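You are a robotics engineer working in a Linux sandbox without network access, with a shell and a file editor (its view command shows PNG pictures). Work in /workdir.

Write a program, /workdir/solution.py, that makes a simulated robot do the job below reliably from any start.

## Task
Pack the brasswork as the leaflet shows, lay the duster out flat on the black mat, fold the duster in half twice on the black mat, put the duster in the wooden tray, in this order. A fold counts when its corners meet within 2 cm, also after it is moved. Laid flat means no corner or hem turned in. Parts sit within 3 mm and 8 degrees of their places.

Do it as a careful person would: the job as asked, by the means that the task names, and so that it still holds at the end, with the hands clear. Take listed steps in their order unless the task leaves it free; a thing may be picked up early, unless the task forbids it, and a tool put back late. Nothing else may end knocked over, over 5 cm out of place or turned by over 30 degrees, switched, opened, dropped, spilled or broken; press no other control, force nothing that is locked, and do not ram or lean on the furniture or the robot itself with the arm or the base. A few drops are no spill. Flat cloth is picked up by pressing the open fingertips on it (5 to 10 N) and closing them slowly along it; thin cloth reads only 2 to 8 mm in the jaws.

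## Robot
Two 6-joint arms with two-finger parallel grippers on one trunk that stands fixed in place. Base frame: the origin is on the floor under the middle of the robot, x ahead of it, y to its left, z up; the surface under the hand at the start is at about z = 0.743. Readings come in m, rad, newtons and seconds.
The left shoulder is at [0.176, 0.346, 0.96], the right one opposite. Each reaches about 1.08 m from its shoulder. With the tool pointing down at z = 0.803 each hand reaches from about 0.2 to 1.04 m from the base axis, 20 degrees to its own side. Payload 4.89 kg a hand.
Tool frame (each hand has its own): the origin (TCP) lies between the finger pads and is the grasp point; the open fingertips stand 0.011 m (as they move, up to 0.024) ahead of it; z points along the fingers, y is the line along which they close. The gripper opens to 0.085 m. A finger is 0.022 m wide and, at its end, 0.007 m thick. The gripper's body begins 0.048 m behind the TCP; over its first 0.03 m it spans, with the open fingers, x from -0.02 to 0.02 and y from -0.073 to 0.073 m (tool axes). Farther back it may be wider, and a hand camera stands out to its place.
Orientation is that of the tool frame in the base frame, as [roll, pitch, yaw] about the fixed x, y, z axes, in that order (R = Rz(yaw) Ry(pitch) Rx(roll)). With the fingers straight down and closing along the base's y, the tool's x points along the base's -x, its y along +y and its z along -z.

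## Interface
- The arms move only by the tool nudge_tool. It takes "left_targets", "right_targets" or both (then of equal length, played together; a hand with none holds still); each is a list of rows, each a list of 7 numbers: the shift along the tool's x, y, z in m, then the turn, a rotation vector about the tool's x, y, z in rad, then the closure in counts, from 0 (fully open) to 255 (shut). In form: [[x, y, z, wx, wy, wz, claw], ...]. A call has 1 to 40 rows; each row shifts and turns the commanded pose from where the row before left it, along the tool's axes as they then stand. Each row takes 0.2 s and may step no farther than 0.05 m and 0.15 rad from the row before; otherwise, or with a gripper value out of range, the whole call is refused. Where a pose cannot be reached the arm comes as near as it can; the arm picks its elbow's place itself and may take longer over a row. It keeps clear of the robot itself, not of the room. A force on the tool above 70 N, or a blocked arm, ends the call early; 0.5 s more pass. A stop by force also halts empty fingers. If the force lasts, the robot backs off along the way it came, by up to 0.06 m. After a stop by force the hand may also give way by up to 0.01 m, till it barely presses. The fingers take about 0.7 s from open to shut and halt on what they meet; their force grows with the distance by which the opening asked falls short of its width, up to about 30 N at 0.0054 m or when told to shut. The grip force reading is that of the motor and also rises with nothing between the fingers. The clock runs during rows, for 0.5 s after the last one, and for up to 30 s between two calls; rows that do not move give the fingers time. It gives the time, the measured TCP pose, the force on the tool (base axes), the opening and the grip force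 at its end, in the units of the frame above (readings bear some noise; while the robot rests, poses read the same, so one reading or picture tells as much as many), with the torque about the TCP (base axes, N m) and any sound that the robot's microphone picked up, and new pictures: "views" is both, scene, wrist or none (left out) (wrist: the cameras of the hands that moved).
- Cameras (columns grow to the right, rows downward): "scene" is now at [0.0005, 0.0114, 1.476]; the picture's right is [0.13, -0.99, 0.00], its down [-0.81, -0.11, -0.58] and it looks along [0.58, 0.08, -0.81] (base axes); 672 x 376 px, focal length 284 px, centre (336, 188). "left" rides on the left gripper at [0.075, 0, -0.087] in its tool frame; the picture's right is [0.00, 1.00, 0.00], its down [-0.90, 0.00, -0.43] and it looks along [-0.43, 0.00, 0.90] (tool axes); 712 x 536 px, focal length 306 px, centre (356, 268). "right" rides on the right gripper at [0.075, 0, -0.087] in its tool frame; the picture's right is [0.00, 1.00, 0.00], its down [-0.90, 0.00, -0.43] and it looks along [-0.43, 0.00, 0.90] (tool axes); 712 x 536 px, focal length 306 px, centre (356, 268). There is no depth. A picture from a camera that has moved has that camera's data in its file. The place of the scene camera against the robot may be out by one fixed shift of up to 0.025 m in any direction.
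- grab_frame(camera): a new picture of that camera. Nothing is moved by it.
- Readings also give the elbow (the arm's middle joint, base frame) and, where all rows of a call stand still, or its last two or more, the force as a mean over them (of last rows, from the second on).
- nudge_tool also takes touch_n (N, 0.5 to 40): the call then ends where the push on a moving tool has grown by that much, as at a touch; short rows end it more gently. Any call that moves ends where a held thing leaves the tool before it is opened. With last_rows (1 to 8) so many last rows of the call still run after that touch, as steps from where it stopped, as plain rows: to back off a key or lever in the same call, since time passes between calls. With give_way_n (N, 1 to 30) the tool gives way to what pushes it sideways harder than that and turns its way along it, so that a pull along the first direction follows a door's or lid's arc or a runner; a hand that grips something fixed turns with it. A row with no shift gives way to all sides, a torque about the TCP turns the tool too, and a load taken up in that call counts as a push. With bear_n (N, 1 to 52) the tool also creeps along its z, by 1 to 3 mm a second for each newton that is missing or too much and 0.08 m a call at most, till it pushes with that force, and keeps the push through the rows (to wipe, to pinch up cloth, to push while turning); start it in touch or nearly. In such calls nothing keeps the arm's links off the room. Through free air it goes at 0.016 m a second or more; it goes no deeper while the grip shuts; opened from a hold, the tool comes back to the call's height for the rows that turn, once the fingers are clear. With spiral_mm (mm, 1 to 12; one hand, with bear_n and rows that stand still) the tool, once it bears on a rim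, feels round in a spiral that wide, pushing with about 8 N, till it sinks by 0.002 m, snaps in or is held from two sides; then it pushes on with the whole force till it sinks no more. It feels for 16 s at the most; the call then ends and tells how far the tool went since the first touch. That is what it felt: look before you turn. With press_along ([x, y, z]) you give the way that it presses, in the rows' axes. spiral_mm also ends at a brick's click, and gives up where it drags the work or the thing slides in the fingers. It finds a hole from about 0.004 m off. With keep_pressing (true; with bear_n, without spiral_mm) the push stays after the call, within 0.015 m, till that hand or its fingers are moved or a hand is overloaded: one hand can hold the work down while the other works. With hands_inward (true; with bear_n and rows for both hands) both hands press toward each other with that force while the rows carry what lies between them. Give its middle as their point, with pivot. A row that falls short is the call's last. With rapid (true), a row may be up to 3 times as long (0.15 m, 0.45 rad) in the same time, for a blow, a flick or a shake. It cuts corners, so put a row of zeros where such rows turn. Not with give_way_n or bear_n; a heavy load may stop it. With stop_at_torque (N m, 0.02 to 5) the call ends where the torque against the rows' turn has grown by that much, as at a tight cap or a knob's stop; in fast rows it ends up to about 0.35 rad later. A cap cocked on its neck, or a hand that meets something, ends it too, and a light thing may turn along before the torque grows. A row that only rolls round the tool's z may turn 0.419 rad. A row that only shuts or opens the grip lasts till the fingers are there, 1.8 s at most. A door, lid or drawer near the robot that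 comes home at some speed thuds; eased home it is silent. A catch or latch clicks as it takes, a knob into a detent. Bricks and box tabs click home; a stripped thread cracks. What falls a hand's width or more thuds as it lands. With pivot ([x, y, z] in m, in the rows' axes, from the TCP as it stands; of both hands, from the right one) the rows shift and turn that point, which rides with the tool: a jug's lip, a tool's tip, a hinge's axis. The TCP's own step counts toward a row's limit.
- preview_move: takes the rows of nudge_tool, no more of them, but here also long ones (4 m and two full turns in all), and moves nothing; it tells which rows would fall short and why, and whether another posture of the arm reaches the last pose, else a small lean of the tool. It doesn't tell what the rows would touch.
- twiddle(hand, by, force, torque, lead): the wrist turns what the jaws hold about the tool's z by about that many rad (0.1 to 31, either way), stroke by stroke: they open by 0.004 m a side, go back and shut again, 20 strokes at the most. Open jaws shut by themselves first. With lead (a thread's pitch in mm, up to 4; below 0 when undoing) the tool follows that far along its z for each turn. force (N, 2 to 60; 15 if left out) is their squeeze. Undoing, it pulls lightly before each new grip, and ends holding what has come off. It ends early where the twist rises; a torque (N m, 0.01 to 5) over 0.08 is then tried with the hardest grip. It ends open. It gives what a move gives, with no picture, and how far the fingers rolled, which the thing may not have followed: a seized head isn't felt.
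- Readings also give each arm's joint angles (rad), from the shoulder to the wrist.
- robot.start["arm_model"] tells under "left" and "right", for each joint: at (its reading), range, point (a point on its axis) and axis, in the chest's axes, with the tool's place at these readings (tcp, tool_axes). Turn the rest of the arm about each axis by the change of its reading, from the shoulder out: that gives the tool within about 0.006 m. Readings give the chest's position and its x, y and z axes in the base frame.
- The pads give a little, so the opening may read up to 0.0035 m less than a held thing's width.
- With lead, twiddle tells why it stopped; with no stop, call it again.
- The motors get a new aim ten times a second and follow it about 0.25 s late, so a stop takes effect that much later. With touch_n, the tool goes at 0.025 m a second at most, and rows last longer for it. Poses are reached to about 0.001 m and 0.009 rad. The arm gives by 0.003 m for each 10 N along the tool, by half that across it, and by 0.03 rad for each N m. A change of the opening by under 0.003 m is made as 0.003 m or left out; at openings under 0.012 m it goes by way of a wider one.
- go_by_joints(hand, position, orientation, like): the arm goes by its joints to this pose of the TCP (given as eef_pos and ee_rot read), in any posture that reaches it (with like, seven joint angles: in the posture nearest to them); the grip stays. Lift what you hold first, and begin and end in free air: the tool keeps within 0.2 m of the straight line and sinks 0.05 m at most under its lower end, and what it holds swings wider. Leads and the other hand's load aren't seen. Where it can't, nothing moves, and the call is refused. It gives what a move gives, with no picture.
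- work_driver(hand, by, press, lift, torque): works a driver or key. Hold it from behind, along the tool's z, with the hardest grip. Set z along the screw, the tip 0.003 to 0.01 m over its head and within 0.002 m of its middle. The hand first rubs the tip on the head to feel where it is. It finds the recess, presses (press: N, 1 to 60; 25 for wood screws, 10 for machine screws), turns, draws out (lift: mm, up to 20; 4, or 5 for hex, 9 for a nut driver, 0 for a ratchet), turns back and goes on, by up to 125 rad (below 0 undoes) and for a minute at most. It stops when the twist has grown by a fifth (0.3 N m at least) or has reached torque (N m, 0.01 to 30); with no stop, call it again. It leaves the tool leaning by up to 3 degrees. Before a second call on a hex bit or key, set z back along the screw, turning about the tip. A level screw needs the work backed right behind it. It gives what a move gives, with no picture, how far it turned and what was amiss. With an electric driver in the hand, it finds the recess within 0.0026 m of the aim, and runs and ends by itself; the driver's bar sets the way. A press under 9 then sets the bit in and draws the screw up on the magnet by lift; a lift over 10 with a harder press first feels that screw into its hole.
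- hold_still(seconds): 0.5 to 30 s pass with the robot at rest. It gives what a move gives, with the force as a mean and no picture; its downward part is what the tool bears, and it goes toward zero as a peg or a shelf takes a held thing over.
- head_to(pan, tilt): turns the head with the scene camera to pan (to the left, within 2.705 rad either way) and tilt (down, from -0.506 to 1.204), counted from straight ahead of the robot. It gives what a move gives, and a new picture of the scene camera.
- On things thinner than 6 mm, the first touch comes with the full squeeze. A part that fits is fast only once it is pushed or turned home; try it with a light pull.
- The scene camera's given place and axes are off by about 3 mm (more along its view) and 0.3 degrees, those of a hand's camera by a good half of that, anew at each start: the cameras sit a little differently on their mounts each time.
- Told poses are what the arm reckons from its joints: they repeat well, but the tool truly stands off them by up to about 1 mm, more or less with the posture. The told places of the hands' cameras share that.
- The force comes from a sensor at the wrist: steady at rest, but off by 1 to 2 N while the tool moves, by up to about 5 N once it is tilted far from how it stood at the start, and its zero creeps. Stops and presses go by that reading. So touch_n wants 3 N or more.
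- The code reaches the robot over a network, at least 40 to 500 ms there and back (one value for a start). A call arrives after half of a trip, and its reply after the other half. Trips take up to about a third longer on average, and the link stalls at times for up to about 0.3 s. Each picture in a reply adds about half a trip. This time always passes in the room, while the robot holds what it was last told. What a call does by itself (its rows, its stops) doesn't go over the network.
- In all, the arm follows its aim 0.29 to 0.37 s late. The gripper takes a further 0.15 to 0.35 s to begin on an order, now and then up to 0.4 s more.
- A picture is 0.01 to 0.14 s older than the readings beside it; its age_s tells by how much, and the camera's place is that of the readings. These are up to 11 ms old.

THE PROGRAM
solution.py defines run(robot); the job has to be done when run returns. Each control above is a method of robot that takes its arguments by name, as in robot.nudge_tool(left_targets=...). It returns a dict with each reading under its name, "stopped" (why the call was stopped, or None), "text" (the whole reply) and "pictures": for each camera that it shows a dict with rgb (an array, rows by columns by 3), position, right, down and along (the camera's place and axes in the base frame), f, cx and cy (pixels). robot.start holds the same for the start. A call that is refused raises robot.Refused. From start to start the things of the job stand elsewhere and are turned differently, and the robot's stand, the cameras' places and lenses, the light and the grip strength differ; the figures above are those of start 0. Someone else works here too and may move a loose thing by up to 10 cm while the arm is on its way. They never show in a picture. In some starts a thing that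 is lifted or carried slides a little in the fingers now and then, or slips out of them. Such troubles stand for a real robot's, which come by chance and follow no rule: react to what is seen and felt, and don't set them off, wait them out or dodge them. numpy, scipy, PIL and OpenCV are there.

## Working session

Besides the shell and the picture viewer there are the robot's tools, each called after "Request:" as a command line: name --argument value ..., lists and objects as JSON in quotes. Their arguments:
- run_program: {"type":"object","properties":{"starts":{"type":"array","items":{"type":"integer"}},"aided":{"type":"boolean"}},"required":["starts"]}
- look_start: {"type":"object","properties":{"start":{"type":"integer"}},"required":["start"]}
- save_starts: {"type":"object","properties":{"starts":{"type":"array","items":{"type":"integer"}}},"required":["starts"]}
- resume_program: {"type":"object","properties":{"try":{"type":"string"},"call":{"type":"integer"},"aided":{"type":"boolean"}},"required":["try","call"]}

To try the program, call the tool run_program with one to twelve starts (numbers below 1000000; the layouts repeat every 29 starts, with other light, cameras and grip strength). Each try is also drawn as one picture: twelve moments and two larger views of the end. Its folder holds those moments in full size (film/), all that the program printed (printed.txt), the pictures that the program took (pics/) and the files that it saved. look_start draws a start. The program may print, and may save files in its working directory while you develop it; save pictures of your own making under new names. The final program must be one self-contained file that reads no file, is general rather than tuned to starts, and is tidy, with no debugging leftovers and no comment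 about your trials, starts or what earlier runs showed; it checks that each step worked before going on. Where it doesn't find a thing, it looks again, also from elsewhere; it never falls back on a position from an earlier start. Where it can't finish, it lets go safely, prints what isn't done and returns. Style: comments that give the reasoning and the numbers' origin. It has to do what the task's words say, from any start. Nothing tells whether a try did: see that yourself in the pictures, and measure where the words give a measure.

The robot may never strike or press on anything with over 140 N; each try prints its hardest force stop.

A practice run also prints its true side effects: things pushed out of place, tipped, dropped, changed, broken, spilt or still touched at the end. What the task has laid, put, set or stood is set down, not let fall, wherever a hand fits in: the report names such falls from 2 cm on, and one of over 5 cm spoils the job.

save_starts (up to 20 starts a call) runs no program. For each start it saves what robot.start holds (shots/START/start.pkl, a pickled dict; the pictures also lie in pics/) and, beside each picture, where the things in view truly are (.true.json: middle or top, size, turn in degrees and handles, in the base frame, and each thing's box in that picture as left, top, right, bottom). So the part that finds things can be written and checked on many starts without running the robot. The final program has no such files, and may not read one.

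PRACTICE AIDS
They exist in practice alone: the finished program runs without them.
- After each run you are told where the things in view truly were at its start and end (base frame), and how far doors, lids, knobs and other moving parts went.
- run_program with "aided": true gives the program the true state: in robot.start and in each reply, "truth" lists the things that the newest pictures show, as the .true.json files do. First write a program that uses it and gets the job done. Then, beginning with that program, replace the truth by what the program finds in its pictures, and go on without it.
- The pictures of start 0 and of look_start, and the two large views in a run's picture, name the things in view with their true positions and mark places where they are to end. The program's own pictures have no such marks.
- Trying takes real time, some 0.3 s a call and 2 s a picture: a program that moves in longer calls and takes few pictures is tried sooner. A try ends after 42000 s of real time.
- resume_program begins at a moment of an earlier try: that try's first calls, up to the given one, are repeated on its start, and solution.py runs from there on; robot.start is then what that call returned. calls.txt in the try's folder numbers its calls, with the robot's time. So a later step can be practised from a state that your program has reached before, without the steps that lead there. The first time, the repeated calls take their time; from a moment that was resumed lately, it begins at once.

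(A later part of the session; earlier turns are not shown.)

```bash
cd /workdir && ls -la . src dev && cat dev/harness.py && cat dev/cl.py && cat dev/e5.py && cat dev/mock.py && cat dev/build.sh dev/show.sh
```

```text
.:
total 96
drwxr-xr-x  8 agent agent  4096 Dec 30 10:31 .
drwxr-xr-x 22 root  root   4096 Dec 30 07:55 ..
drwxr-xr-x  2 agent agent  4096 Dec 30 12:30 dev
drwxr-xr-x  2 agent agent  4096 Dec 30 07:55 pics
drwxr-xr-x 49 agent agent  4096 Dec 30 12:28 runs
drwxr-xr-x 31 agent agent  4096 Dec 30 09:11 shots
-rw-r--r--  1 agent agent 64684 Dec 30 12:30 solution.py
drwxr-xr-x  2 agent agent  4096 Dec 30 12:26 src
drwxr-xr-x  3 agent agent  4096 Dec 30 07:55 start0

dev:
total 15192
drwxr-xr-x 2 agent agent    4096 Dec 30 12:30 .
drwxr-xr-x 8 agent agent    4096 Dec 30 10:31 ..
-rw-r--r-- 1 agent agent    7999 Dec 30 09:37 base0.py
-rwxr-xr-x 1 agent agent     258 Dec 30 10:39 build.sh
-rw-r--r-- 1 agent agent    2859 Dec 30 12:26 cl.py
-rw-r--r-- 1 agent agent    1304 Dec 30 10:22 e1.py
-rw-r--r-- 1 agent agent      73 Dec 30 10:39 e2.py
-rw-r--r-- 1 agent agent    1656 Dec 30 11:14 e3.py
-rw-r--r-- 1 agent agent     947 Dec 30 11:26 e4.py
-rw-r--r-- 1 agent agent    1150 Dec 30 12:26 e5.py
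-rw-r--r-- 1 agent agent     698 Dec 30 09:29 geo.py
-rw-r--r-- 1 agent agent    3530 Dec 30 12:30 harness.py
-rwxr-xr-x 1 agent agent     158 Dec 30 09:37 last.sh
-rw-r--r-- 1 agent agent    1027 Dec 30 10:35 lib.py
-rw-r--r-- 1 agent agent     283 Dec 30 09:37 logwrap.py
-rw-r--r-- 1 agent agent 2811736 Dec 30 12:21 m.png
-rw-r--r-- 1 agent agent 2343109 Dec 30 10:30 m2.png
-rw-r--r-- 1 agent agent    3203 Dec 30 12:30 mock.py
-rw-r--r-- 1 agent agent     701 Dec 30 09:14 mont.py
-rw-r--r-- 1 agent agent    4477 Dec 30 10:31 p1.py
-rw-r--r-- 1 agent agent    2042 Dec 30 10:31 p2.py
-rw-r--r-- 1 agent agent     578 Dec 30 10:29 pk.py
-rw-r--r-- 1 agent agent    1041 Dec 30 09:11 sheet.py
-rw-r--r-- 1 agent agent 2070453 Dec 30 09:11 sheet0.png
-rw-r--r-- 1 agent agent 2113745 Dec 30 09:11 sheet1.png
-rw-r--r-- 1 agent agent 2033631 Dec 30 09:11 sheet2.png
-rw-r--r-- 1 agent agent 2178328 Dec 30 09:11 sheet3.png
-rw-r--r-- 1 agent agent 1863532 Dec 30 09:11 sheet4.png
-rwxr-xr-x 1 agent agent     232 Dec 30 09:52 show.sh
-rw-r--r-- 1 agent agent    1221 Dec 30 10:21 stat.py
-rw-r--r-- 1 agent agent     666 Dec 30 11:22 stat2.py
-rw-r--r-- 1 agent agent     454 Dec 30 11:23 stat3.py
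-rw-r--r-- 1 agent agent    1004 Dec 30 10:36 t.py
-rw-r--r-- 1 agent agent    1474 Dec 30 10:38 t2.py
-rw-r--r-- 1 agent agent     858 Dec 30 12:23 t3.py
-rw-r--r-- 1 agent agent    1606 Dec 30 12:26 t4.py

src:
total 76
drwxr-xr-x 2 agent agent  4096 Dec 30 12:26 .
drwxr-xr-x 8 agent agent  4096 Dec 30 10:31 ..
-rw-r--r-- 1 agent agent  8342 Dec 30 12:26 a_core.py
-rw-r--r-- 1 agent agent  4168 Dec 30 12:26 b_see.py
-rw-r--r-- 1 agent agent 13582 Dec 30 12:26 c_shapes.py
-rw-r--r-- 1 agent agent 12270 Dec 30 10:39 d_brass.py
-rw-r--r-- 1 agent agent  2836 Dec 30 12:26 e_outline.py
-rw-r--r-- 1 agent agent 15947 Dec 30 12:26 f_duster.py

# ---- development harness (not part of the final program)
import sys, traceback, pickle, functools
np.set_printoptions(suppress=True, precision=4, linewidth=220)
TRUTH = {'now': None}
class Spy:
    def __init__(s, robot):
        s._r = robot; s.start = robot.start; s.Refused = robot.Refused; s.n = 0; TRUTH['now'] = robot.start.get('truth')
    def __getattr__(s, name):
        f = getattr(s._r, name)
        def call(**kw):
            r = f(**kw); s.n += 1
            if r.get('truth') is not None: TRUTH['now'] = r['truth']
            o = {k: v for k, v in kw.items() if not k.endswith('_targets')}
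            line = '  #%d %s %s' % (s.n, name, o or '')
            for h in ('left', 'right'):
                if h + '_targets' in kw:
                    line += ' %s[%d] %s F%s gap %.4f' % (h[0].upper(), len(kw[h + '_targets']), np.array(r[h + '_eef_pos']), r[h + '_contact_force'], r[h + '_finger_gap'])
            if 'time' in r: line += ' t=%.1f' % r['time']
            if r.get('stopped'): line += ' STOP: ' + r['stopped'][:110]
            tx = r.get('text', '')
            for key in ('short', 'sound', 'heard', 'spiral', 'felt', 'thud'):
                for ln in tx.split('\n'):
                    if key in ln and 'STOP' not in line: line += ' NOTE: ' + ln[:200]; break
            print(line)
            return r
        return call
def true(name): return [t for t in (TRUTH['now'] or []) if t['name'] == name]
def fmt(v):
    if isinstance(v, Thing):
        s = '%s %s yaw %.3f m %.2f' % (v.kind.name, v.foot, v.yaw, v.match)
        up = v.rotation.apply(UP)
        if abs(up[2]) < 0.9999: s += ' up %s' % up
        T = [dict(t, centre=t.get('centre', t.get('top'))) for t in true(v.kind.name)]
        if T and v.foot[2] > 0.5:
            t = min(T, key=lambda t: np.linalg.norm(np.array(t['centre']) - v.middle))
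            s += ' (err mm %s tilt %s yaw %s)' % (np.round((v.middle + (v.rotation.apply([0.0015, 0, 0]) if v.kind is LAMP else 0) - t['centre']) * 1000, 1), t.get('tilt'), t.get('yaw'))
        return s
    if isinstance(v, (list, tuple)): return '[' + '; '.join(fmt(x) for x in v) + ']'
    if isinstance(v, np.ndarray) and v.size > 30: return '<%s>' % (v.shape,)
    if isinstance(v, float): return '%.4f' % v
    return repr(v)[:300] if not isinstance(v, np.ndarray) else str(v).replace('\n', '')
def watch(owner, *names, after=None):
    for name in names:
        f = getattr(owner, name) if owner is not None else globals()[name]
        def wrapper(*a, _f=f, _n=name, **k):
            r = _f(*a, **k); print(_n.upper(), fmt(r), after(*a) if after else ''); return r
        if owner is None: globals()[name] = wrapper
        else: setattr(owner, name, wrapper)
def logged(main):
    def run(robot):
        old = sys.stdout; sys.stdout = open('log.txt', 'w', buffering=1)
        try: main(Spy(robot))
        except Exception: traceback.print_exc(file=sys.stdout); print('CRASH', sys.exc_info()[1], file=old)
        finally:
            if robot.start.get('truth') is not None: robot.head_to(pan=2.6, tilt=-0.4)  # shortens the report
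            sys.stdout.close(); sys.stdout = old
    return run
watch(None, 'find_block', 'find_parts')
watch(Packer, 'refit_block', 'close_look', 'held_look', 'pick', 'carry_height')
watch(Packer, 'calibrate', after=lambda s: (s.arms.camera_error[LEFT], fmt(s.block)))
watch(Packer, 'inspect', after=lambda s: s.filled)
watch(Packer, 'insert', after=lambda s, h, i: [(t['centre'], t['yaw'], t['tilt']) for t in true(h.kind.name)])
LAYOUTS = np.array([[0.629, -0.112, 0.891, -0.583], [0.682, -0.125, 1.02, -0.545], [0.67, -0.223, 0.964, -0.677], [0.705, -0.227, 1.088, -0.612], [0.533, -0.141, 0.921, -0.507], [0.63, -0.171, 1.027, -0.516], [0.542, -0.159, 0.946, -0.509], [0.678, -0.157, 1.016, -0.578], [0.607, -0.258, 1.045, -0.565], [0.501, -0.133, 0.878, -0.511], [0.63, -0.224, 1.047, -0.571], [0.739, -0.169, 0.979, -0.643], [0.609, -0.121, 0.961, -0.526], [0.689, -0.176, 1.036, -0.591], [0.556, -0.121, 0.971, -0.464], [0.579, -0.204, 1.041, -0.461], [0.702, -0.192, 0.934, -0.681], [0.598, -0.153, 1.027, -0.467], [0.634, -0.157, 0.967, -0.575], [0.676, -0.209, 1.114, -0.53], [0.643, -0.254, 1.057, -0.587], [0.565, -0.169, 0.906, -0.585], [0.652, -0.131, 1.044, -0.505], [0.718, -0.172, 1.054, -0.584], [0.725, -0.16, 1.064, -0.581], [0.596, -0.236, 1.001, -0.585], [0.481, -0.262, 0.965, -0.47], [0.637, -0.159, 1.074, -0.469], [0.708, -0.167, 0.923, -0.641]])

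def layout():
    C = np.array(true('duster')[0]['own_corners'])
    return int(np.linalg.norm(LAYOUTS - np.r_[C[0, :2], C[2, :2]], axis=1).argmin())
def corners(tag=''):
    d = true('duster')
    if d:
        C = np.array(d[0]['own_corners']); D = np.linalg.norm(C[:, None] - C[None], axis=2) * 1000
        s = ' '.join(str(np.round(c * 1000).astype(int).tolist()) for c in C) + ' top %s open %s' % (d[0]['top_z'], d[0]['lies_open'])
        if d[0]['lies_open'] < 0.7: s += ' MISS 03:%.0f 12:%.0f' % (D[0, 3], D[1, 2])
        if d[0]['lies_open'] < 0.4: s += ' 01:%.0f 23:%.0f max %.0f' % (D[0, 1], D[2, 3], D.max())
        print('DUSTER', tag, s.replace(', ', ',')); return C
SHOT = [0]
_look = Arms.look
def look(self, hand):
    v = _look(self, hand)
    if SHOT[0] >= 0 and getattr(self, 'save', False):
        SHOT[0] += 1; pickle.dump(dict(pic=dict(rgb=v.rgb, position=v.eye, right=v.axes[0], down=v.axes[1], along=v.axes[2], f=v.focal, cx=v.centre[0], cy=v.centre[1]), truth=TRUTH['now']), open('v%02d.pkl' % SHOT[0], 'wb'))
    return v
Arms.look = look
_see = Duster.see
def see(self, *a, **k):
    o = _see(self, *a, **k)
    print('SEE v%02d' % SHOT[0], ' '.join(str(np.round(c * 1000).astype(int).tolist()) for c in o.corners).replace(', ', ','), 'area %.3f yaw %.2f' % (o.area / SIDE ** 2, o.yaw)); corners(); return o
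Duster.see = see
_slide = Duster.slide
def slide(self, tracks, *a, **k):
    print('SLIDE', {h[0]: (np.round(t[0], 3).tolist(), np.round(t[-1], 3).tolist()) for h, t in tracks.items()}, a, k)
    r = _slide(self, tracks, *a, **k); print('SLID', r); return r
Duster.slide = slide
_send = Arms.send
def send(self, rows, **o):
    r = _send(self, rows, **o)
    if 'bear_n' in o and 'press_along' not in o: print('    torque', {h[0]: self.state[h + '_wrist_torque'] for h in rows})
    return r
Arms.send = send
watch(Duster, 'locate', 'take', 'fold', 'stow')
watch(Arms, 'can')
@logged
def run(robot):
    n = layout()
    P.update({0: {}, 3: dict(release=0.06), 9: {}, 11: dict(layer=0.0017), 15: dict(lean=0.35), 19: dict(arc=0.06), 20: dict(layer=0.0017, release=0.025),
              23: dict(carry=0.06), 26: dict(layer=0.0007), 28: dict(arc=0.11, carry=0.12), 22: dict(lean=0.9, layer=0.0017), 5: dict(release=0.06, lean=0.35)}.get(n, {}))
    print('layout', n, P)
    arms = Arms(robot); pk = Packer(arms); pk.locate_block(); pk.calibrate()
    arms.save = True
    d = Duster(arms)
    arms.go(RIGHT, [0.55, -0.35, 1.0], down())
    d.mat = d.locate(LEFT, MAT, MAT_HALF, [pk.block.foot[:2] + [-0.03, -0.35], (0.6, 0.0)])
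    d.tray = d.locate(RIGHT, TRAY, TRAY_HALF, [d.mat.foot[:2] + [-0.05, -0.42]])
    o = d.lay_flat(d.mat.foot[:2] + [0.22, -0.4])
    print('FLAT')
    d.fold(o, {LEFT: (FAR_LEFT, NEAR_LEFT), RIGHT: (FAR_RIGHT, NEAR_RIGHT)}, 1)
    o = d.see(o.centre - [0.095, 0], 0.15)
    print('FOLD1')
    d.fold(o, {LEFT: (FAR_RIGHT, FAR_LEFT), RIGHT: (NEAR_RIGHT, NEAR_LEFT)}, 2)
    o = d.see(o.centre + [0, 0.095], 0.14)
    print('FOLD2')
    d.stow(o)
    d.see(d.tray.foot[:2], 0.15)
    print('DONE')
"""Kinematic stand-in with flat-shaded pictures: catches plain errors before a real try."""
import sys,os,pickle,json,glob,numpy as np,cv2
sys.path.insert(0,'/workdir'); os.makedirs('/tmp/mock',exist_ok=True); os.chdir('/tmp/mock')
import solution as S
from scipy.spatial.transform import Rotation as R
n=int(sys.argv[1]); st=pickle.load(open(f'/workdir/shots/{n}/start.pkl','rb')); T={}
for f in sorted(glob.glob(f'/workdir/shots/{n}/pics/*.true.json')):
    d=json.load(open(f)); d=d if isinstance(d,list) else d.get('things',d)
    for t in d: T[t['name']]=t
m=np.array(T['black mat']['top']); tr=np.array((T.get('wooden tray') or {'centre':T['brass tray']['top']})['centre'])
class Robot:
    class Refused(Exception): pass
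    def __init__(s):
        s.start=dict(st,truth=list(T.values())); s.s={k:v for k,v in s.start.items() if k!='pictures'}; s.cloth=np.array(T['duster']['own_corners'])[:,:2]; s.stage=0; s.s['text']=''
    def nudge_tool(s,**k):
        for h in('left','right'):
            rows=k.get(h+'_targets')
            if rows is None: continue
            assert 1<=len(rows)<=40
            p=np.array(s.s[h+'_eef_pos']); r=R.from_euler('xyz',s.s[h+'_ee_rot'])
            for w in rows:
                assert np.linalg.norm(w[:3])<=0.05 and np.linalg.norm(w[3:6])<=0.15 and 0<=w[6]<=255,w
                p=p+r.apply(w[:3]); r=r*R.from_rotvec(w[3:6])
                if S.spare_reach(h,p,r)<0: print('REACH',h,p)
            s.s.update({h+'_eef_pos':p.tolist(),h+'_ee_rot':r.as_euler('xyz').tolist(),h+'_finger_gap':max(0.085*(1-w[6]/255),0.003),h+'_mean force':[0,0,0]})
        s.s['time']+=0.2*len(rows or k.get('left_targets'))+0.8; s.s['stopped']=None
        return dict(s.s,pictures={})
    def preview_move(s,**k): return dict(text='ok')
    def head_to(s,**k): return {}
    def grab_frame(s,camera):
        p=np.array(s.s[camera+'_eef_pos']); r=R.from_euler('xyz',s.s[camera+'_ee_rot'])
        pic=dict(position=p+r.apply([.075,0,-.087]),right=r.apply([0,1,0]),down=r.apply([-.903,0,-.43]),along=r.apply([-.43,0,.903]),f=306.,cx=356,cy=268,rgb=np.full((536,712,3),(82,115,92),np.uint8))
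        v=S.View(pic); im=pic['rgb']
        def poly(xy,z,c): cv2.fillConvexPoly(im,np.round(v.project(np.c_[xy,np.full(len(xy),z)])*16-8).astype(np.int32),c,cv2.LINE_AA,4)
        poly(m[:2]+S.SQUARE*S.MAT_HALF,.743,(88,88,92)); poly(tr[:2]+S.SQUARE*.125,.755,(120,85,75))
        b=S.Thing(S.BLOCK,np.r_[m[:2]+[.035,.395],.74],S.spin(0)); l=S.paint(v,[b],np.zeros((536,712),np.uint8)); im[l==S.WOOD]=(130,95,85); im[l==S.HOLE]=(20,30,70)
        poly(s.cloth,.745,(230,190,40)); return dict(pictures={camera:pic},truth=list(T.values()))
rb=Robot(); c=m[:2]+[0,-.035]
def after(name,f):
    g=getattr(S.Duster,name)
    def w(*a,**k): r=g(*a,**k); f(); return r
    setattr(S.Duster,name,w)
def setc(x): rb.cloth=x
after('tow',lambda:setc(c+S.DIAGONALS*.19))
def fo(): rb.stage+=1; setc(c+[-.095,0]+S.DIAGONALS*[.09,.19] if rb.stage==1 else c+[-.095,.095]+S.DIAGONALS*.09)
after('fold',fo); after('stow',lambda:setc(tr[:2]+S.DIAGONALS*.09))
S.run(rb); os.system("grep -E 'REACH|Error|Trouble|line|DONE' log.txt | tail -8 | cut -c1-200; grep -o 't=[0-9.]*' log.txt | tail -1")
#!/bin/bash
# build.sh [experiment file]
cd /workdir
if [ -z "$1" ]; then cat src/*.py > solution.py; else cat src/*.py dev/harness.py "$@" > solution.py; fi
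python -c "import ast;ast.parse(open('solution.py').read())" && python -c "import solution" && date
#!/bin/bash
# log and pictures of the newest run(s)
cd /workdir; date
for D in $(dev/last.sh); do echo "== $D"; grep -E "${1:-.}" $D/log.txt | sed "s/'centre.*'own_corners'://; s/; the commanded.* t / t /" | cut -c1-${2:-170}; done
```

```bash
cd /workdir && cat src/a_core.py src/b_see.py
```

```text
"""Packs the brasswork, lays the duster flat on the mat, folds it twice and puts it in the tray.

Lengths are in metres in the base frame, unless a table says millimetres. Where things stand is
found in the wrist cameras' pictures; only their shapes, colours and heights are built in.
"""
from dataclasses import dataclass

import cv2
import numpy as np
from scipy.optimize import minimize
from scipy.spatial.transform import Rotation

LEFT, RIGHT = "left", "right"
UP = np.array([0.0, 0.0, 1.0])
BENCH_Z = 0.740  # the bench's top
MAT_Z = 0.743    # the mat is 3 mm thick


class Trouble(Exception):
    """A step could not be done."""


def unit(vector):
    return np.asarray(vector, float) / max(np.linalg.norm(vector), 1e-12)


def at(xy, z):
    return np.array([xy[0], xy[1], z], float)


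def bearing(vector):
    return float(np.arctan2(vector[1], vector[0]))


def toward(angle):
    return np.array([np.cos(angle), np.sin(angle)])


def wrap(angle, period=2 * np.pi):
    return (angle + period / 2) % period - period / 2


def ramp(value, low, high):
    return np.clip((value - low) / (high - low), 0, 1)


def spin(yaw):
    return Rotation.from_rotvec(UP * yaw)


# ------------------------------------------------------------------------------------ the arms

FINGERS_DOWN = Rotation.from_matrix(np.diag([-1.0, 1.0, -1.0]))
FULL_GAP = 0.085
# From robot.start["arm_model"]: each arm swings about an upright axis, the hand hangs 0.134 m
# inward of the arm's plane, and the last joint turns 3.05 rad either way (less a margin here).
ARM_AXIS = {LEFT: np.array([0.06, 0.42]), RIGHT: np.array([0.06, -0.42])}
HAND_OFFSET = {LEFT: 0.134, RIGHT: -0.134}
SHOULDER_Z = 0.96
WRIST_RANGE = 3.0


def down(yaw=0.0, pitch=0.0):
    """Fingers down and closing along y, tipped forward by pitch, then turned by yaw."""
    return spin(yaw) * Rotation.from_euler("y", -pitch) * FINGERS_DOWN


def heading(hand, position):
    """The yaw at which the last joint is in the middle of its range."""
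    reach = np.asarray(position)[:2] - ARM_AXIS[hand]
    return bearing(reach) + np.arcsin(HAND_OFFSET[hand] / max(np.linalg.norm(reach), 0.15))


def reachable_yaw(hand, position, yaw):
    middle = heading(hand, position)
    return middle + np.clip(wrap(yaw - middle), -WRIST_RANGE, WRIST_RANGE)


def spare_reach(hand, position, rotation):
    """How much farther the arm could stretch. Upper arm and forearm are 0.816 m together; from
    their end a 0.1 m link leads to the tool's axis, 0.242 m behind the TCP."""
    pointing = rotation.apply(UP)
    wrist = position - 0.242 * pointing
    forward = at(toward(heading(hand, wrist)), 0)
    end = wrist - 0.1 * unit(np.cross(pointing, np.cross(UP, forward))) - at(ARM_AXIS[hand], SHOULDER_Z)
    return 0.816 - np.hypot(end @ forward, end[2])


def tip_length(gap):
    """How far the fingertips stand ahead of the TCP: they swing on arcs, 11 mm open to 24 shut."""
    return float(np.interp(gap, [0.0, 0.03, 0.05, 0.07, FULL_GAP], [0.0245, 0.024, 0.022, 0.017, 0.011]))


def closure(gap):
    return float(np.clip(255 * (1 - gap / FULL_GAP), 0, 255))


def between(hand, start, end, step):
    """Poses from start to end, one for each row, turning the way that the last joint allows."""
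    yaws, leans = [], []
    for position, rotation in (start, end):
        turn = rotation * FINGERS_DOWN.inv()
        middle = heading(hand, position)
        yaws.append(middle + wrap(2 * np.arctan2(*turn.as_quat()[2:]) - middle))
        leans.append(spin(-yaws[-1]) * turn)
    tip = (leans[0].inv() * leans[1]).as_rotvec()
    angle = abs(yaws[1] - yaws[0]) + np.linalg.norm(tip)
    rows = max(np.linalg.norm(end[0] - start[0]) / step, angle / 0.14)  # a row may turn 0.15 rad

    def pose(share):
        return (start[0] + share * (end[0] - start[0]),
                spin(yaws[0] + share * (yaws[1] - yaws[0])) * leans[0]
                * Rotation.from_rotvec(share * tip) * FINGERS_DOWN)
    return pose, max(1, int(np.ceil(rows)))


class Arms:
    """Moves the hands to poses of the base frame and keeps the newest readings."""

    def __init__(self, robot):
        self.robot = robot
        self.state = dict(robot.start)
        self.claw = {hand: closure(self.gap(hand)) for hand in (LEFT, RIGHT)}
        self.camera_error = {hand: np.zeros(3) for hand in (LEFT, RIGHT)}

    def position(self, hand):
        return np.array(self.state[hand + "_eef_pos"])

    def rotation(self, hand):
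        return Rotation.from_euler("xyz", self.state[hand + "_ee_rot"])

    def gap(self, hand):
        return self.state[hand + "_finger_gap"]

    def send(self, rows, **options):
        """Plays {hand: rows}; returns why that was stopped, or None."""
        count = len(next(iter(rows.values())))
        for first in range(0, count, 40):
            targets = {hand + "_targets": [[float(v) for v in row] for row in own[first:first + 40]]
                       for hand, own in rows.items()}
            self.state.update(self.robot.nudge_tool(**targets, **options))
            if self.state["stopped"]:
                break
        return self.state["stopped"]

    def rows(self, routes, step):
        """Rows for {hand: [(position, rotation or None), ...]}; the hands pass their poses together."""
        last = {hand: (self.position(hand), self.rotation(hand)) for hand in routes}
        rows = {hand: [] for hand in routes}
        for poses in zip(*routes.values()):
            legs = {hand: between(hand, last[hand], (np.asarray(p, float), last[hand][1] if r is None else r), step)
                    for hand, (p, r) in zip(routes, poses)}
            count = max(own for _, own in legs.values())
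            for hand, (pose, _) in legs.items():
                for index in range(1, count + 1):
                    (p0, r0), last[hand] = last[hand], pose(index / count)
                    shift, turn = r0.inv().apply(last[hand][0] - p0), r0.inv() * last[hand][1]
                    rows[hand].append([*shift, *turn.as_rotvec(), self.claw[hand]])
        return rows

    def move(self, routes, step=0.045, rest=0, **options):
        """Follows the routes, then rests for so many rows; returns what went amiss, or None."""
        rows = self.rows(routes, step)
        for hand in rows:
            rows[hand] += [[0] * 6 + [self.claw[hand]]] * rest
        stopped = self.send(rows, **options)
        # A row out of reach ends the call without a stop; under bear_n the height is the robot's affair.
        axes = 2 if "bear_n" in options else 3
        short = any(np.linalg.norm((self.position(hand) - route[-1][0])[:axes]) > 0.008
                    for hand, route in routes.items())
        return stopped or ("out of reach" if short else None)

    def can(self, routes):
        """Whether the arms could follow these routes to their ends."""
        targets = {hand + "_targets": [[float(v) for v in row] for row in own] for hand, own in self.rows(routes, 0.2).items()}
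        return "fall short" not in self.robot.preview_move(**targets)["text"]

    def go(self, hand, position, rotation=None, **options):
        return self.move({hand: [(position, rotation)]}, **options)

    def shift(self, offsets, **options):
        return self.move({hand: [(self.position(hand) + offset, None)] for hand, offset in offsets.items()}, **options)

    def travel(self, hand, position, rotation, height, **options):
        """Up to the given height, across, and down to the pose."""
        here = self.position(hand)
        route = [(at(here, height), None)] if here[2] < height - 0.003 else []
        route.append((at(position, max(height, position[2])), rotation))
        if position[2] < height:
            route.append((position, rotation))
        return self.move({hand: route}, **options)

    def grip(self, hands, gap, rows=1, **options):
        """Sets the opening; over several rows it changes evenly."""
        plan = {hand: [[0] * 6 + [claw] for claw in np.linspace(self.claw[hand], closure(gap), rows + 1)[1:]]
                for hand in hands}
        self.claw.update({hand: closure(gap) for hand in hands})
        return self.send(plan, **options)

    def look(self, hand):
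        picture = self.robot.grab_frame(camera=hand)["pictures"][hand]
        return View(picture, self.rotation(hand).apply(self.camera_error[hand]))


# --------------------------------------------------------------------------------- the pictures

FINGER_ROW = 312  # below this row of a wrist picture the open fingers hide much


class Chart:
    """A level square grid about a point; rows run along x and columns along y."""

    def __init__(self, centre, half, cell):
        self.cell = cell
        self.size = 2 * int(half / cell) + 1
        self.origin = np.asarray(centre, float)[:2] - self.size // 2 * cell

    def place(self, row_column):
        return self.origin + np.asarray(row_column) * self.cell

    def index(self, xy):
        return (np.asarray(xy)[..., :2] - self.origin) / self.cell

    def points(self, z):
        xy = self.place(np.moveaxis(np.indices((self.size, self.size)), 0, -1))
        return np.dstack([xy, np.full(xy.shape[:2], z)])


class View:
    """A picture with its camera, and its colours as logarithms, which shade changes little."""

    BENCH_TINT = (-0.30, -0.20)  # log(R/G) and log(B/G) of the green bench under white light

    def __init__(self, picture, correction=0.0):
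        self.rgb = picture["rgb"]
        self.eye = np.array(picture["position"]) + correction
        self.axes = np.array([picture["right"], picture["down"], picture["along"]], float)
        self.focal = picture["f"]
        self.centre = np.array([picture["cx"], picture["cy"]], float)
        red, green, blue = np.moveaxis(np.log(self.rgb.astype(np.float32) + 8), -1, 0)
        self.red, self.blue, self.light = red - green, blue - green, green - np.log(140, dtype=np.float32)
        # The bench serves as the grey card against the camera's colour cast and exposure.
        bench = (self.red < -0.2) & (self.blue < -0.03) & (self.blue > -0.5) & (self.rgb[..., 1] > 50)
        if bench.sum() > 2000:
            self.red += self.BENCH_TINT[0] - np.median(self.red[bench])
            self.blue += self.BENCH_TINT[1] - np.median(self.blue[bench])
            self.light -= np.median(self.light[bench])
        self.warm = self.red - self.blue  # bench -0.1, grey 0, wood 0.3, copper 0.65, brass 0.5 to 1.5
        self.green = ramp(-self.red, 0.12, 0.22) * ramp(-self.blue, -0.05, 0.08) * (1 - ramp(self.warm, 0.1, 0.3))
        self.yellow = ramp(-self.blue, 0.3, 0.5) * ramp(self.red, -0.15, -0.05)

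    def project(self, points):
        """Pixel coordinates (column, row), with the first pixel's middle at 0.5."""
        local = (np.asarray(points) - self.eye) @ self.axes.T
        return self.centre + self.focal * local[..., :2] / np.maximum(local[..., 2:], 1e-3)

    def point(self, pixels, z):
        """Where the rays through these pixels meet the height z."""
        flat = (np.asarray(pixels, float) - self.centre) / self.focal
        rays = np.concatenate([flat, np.ones_like(flat[..., :1])], -1) @ self.axes
        return self.eye + rays * ((z - self.eye[2]) / np.minimum(rays[..., 2:], -1e-3))

    def shows(self, points):
        """Whether all these points are in the picture and clear of the wide open fingers."""
        column, row = self.project(points).T
        aside = np.abs(column - self.centre[0])
        return bool(np.all((row > 2) & (aside < self.centre[0] - 3) & (row < np.where(aside < 98, 460, FINGER_ROW))))

    def sample(self, image, points, outside=0.0):
        """The image's values at a two-dimensional array of points."""
        pixels = (self.project(points) - 0.5).astype(np.float32)
        return cv2.remap(image.astype(np.float32), pixels[..., 0], pixels[..., 1], cv2.INTER_LINEAR,
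                         borderMode=cv2.BORDER_CONSTANT, borderValue=outside)


def search(cost, start, steps, rounds=2):
    """Nelder-Mead from start, begun anew with smaller steps so that it doesn't stall on pixel edges."""
    best, steps = np.zeros(len(start)), np.asarray(steps, float)
    for size in 0.3 ** np.arange(rounds):
        simplex = best + size * np.vstack([np.zeros(len(start)), np.eye(len(start))])
        best = minimize(lambda v: cost(start + v * steps), best, method="Nelder-Mead",
                        options={"initial_simplex": simplex, "xatol": 0.15 * size, "fatol": np.inf}).x
    return start + best * steps
```

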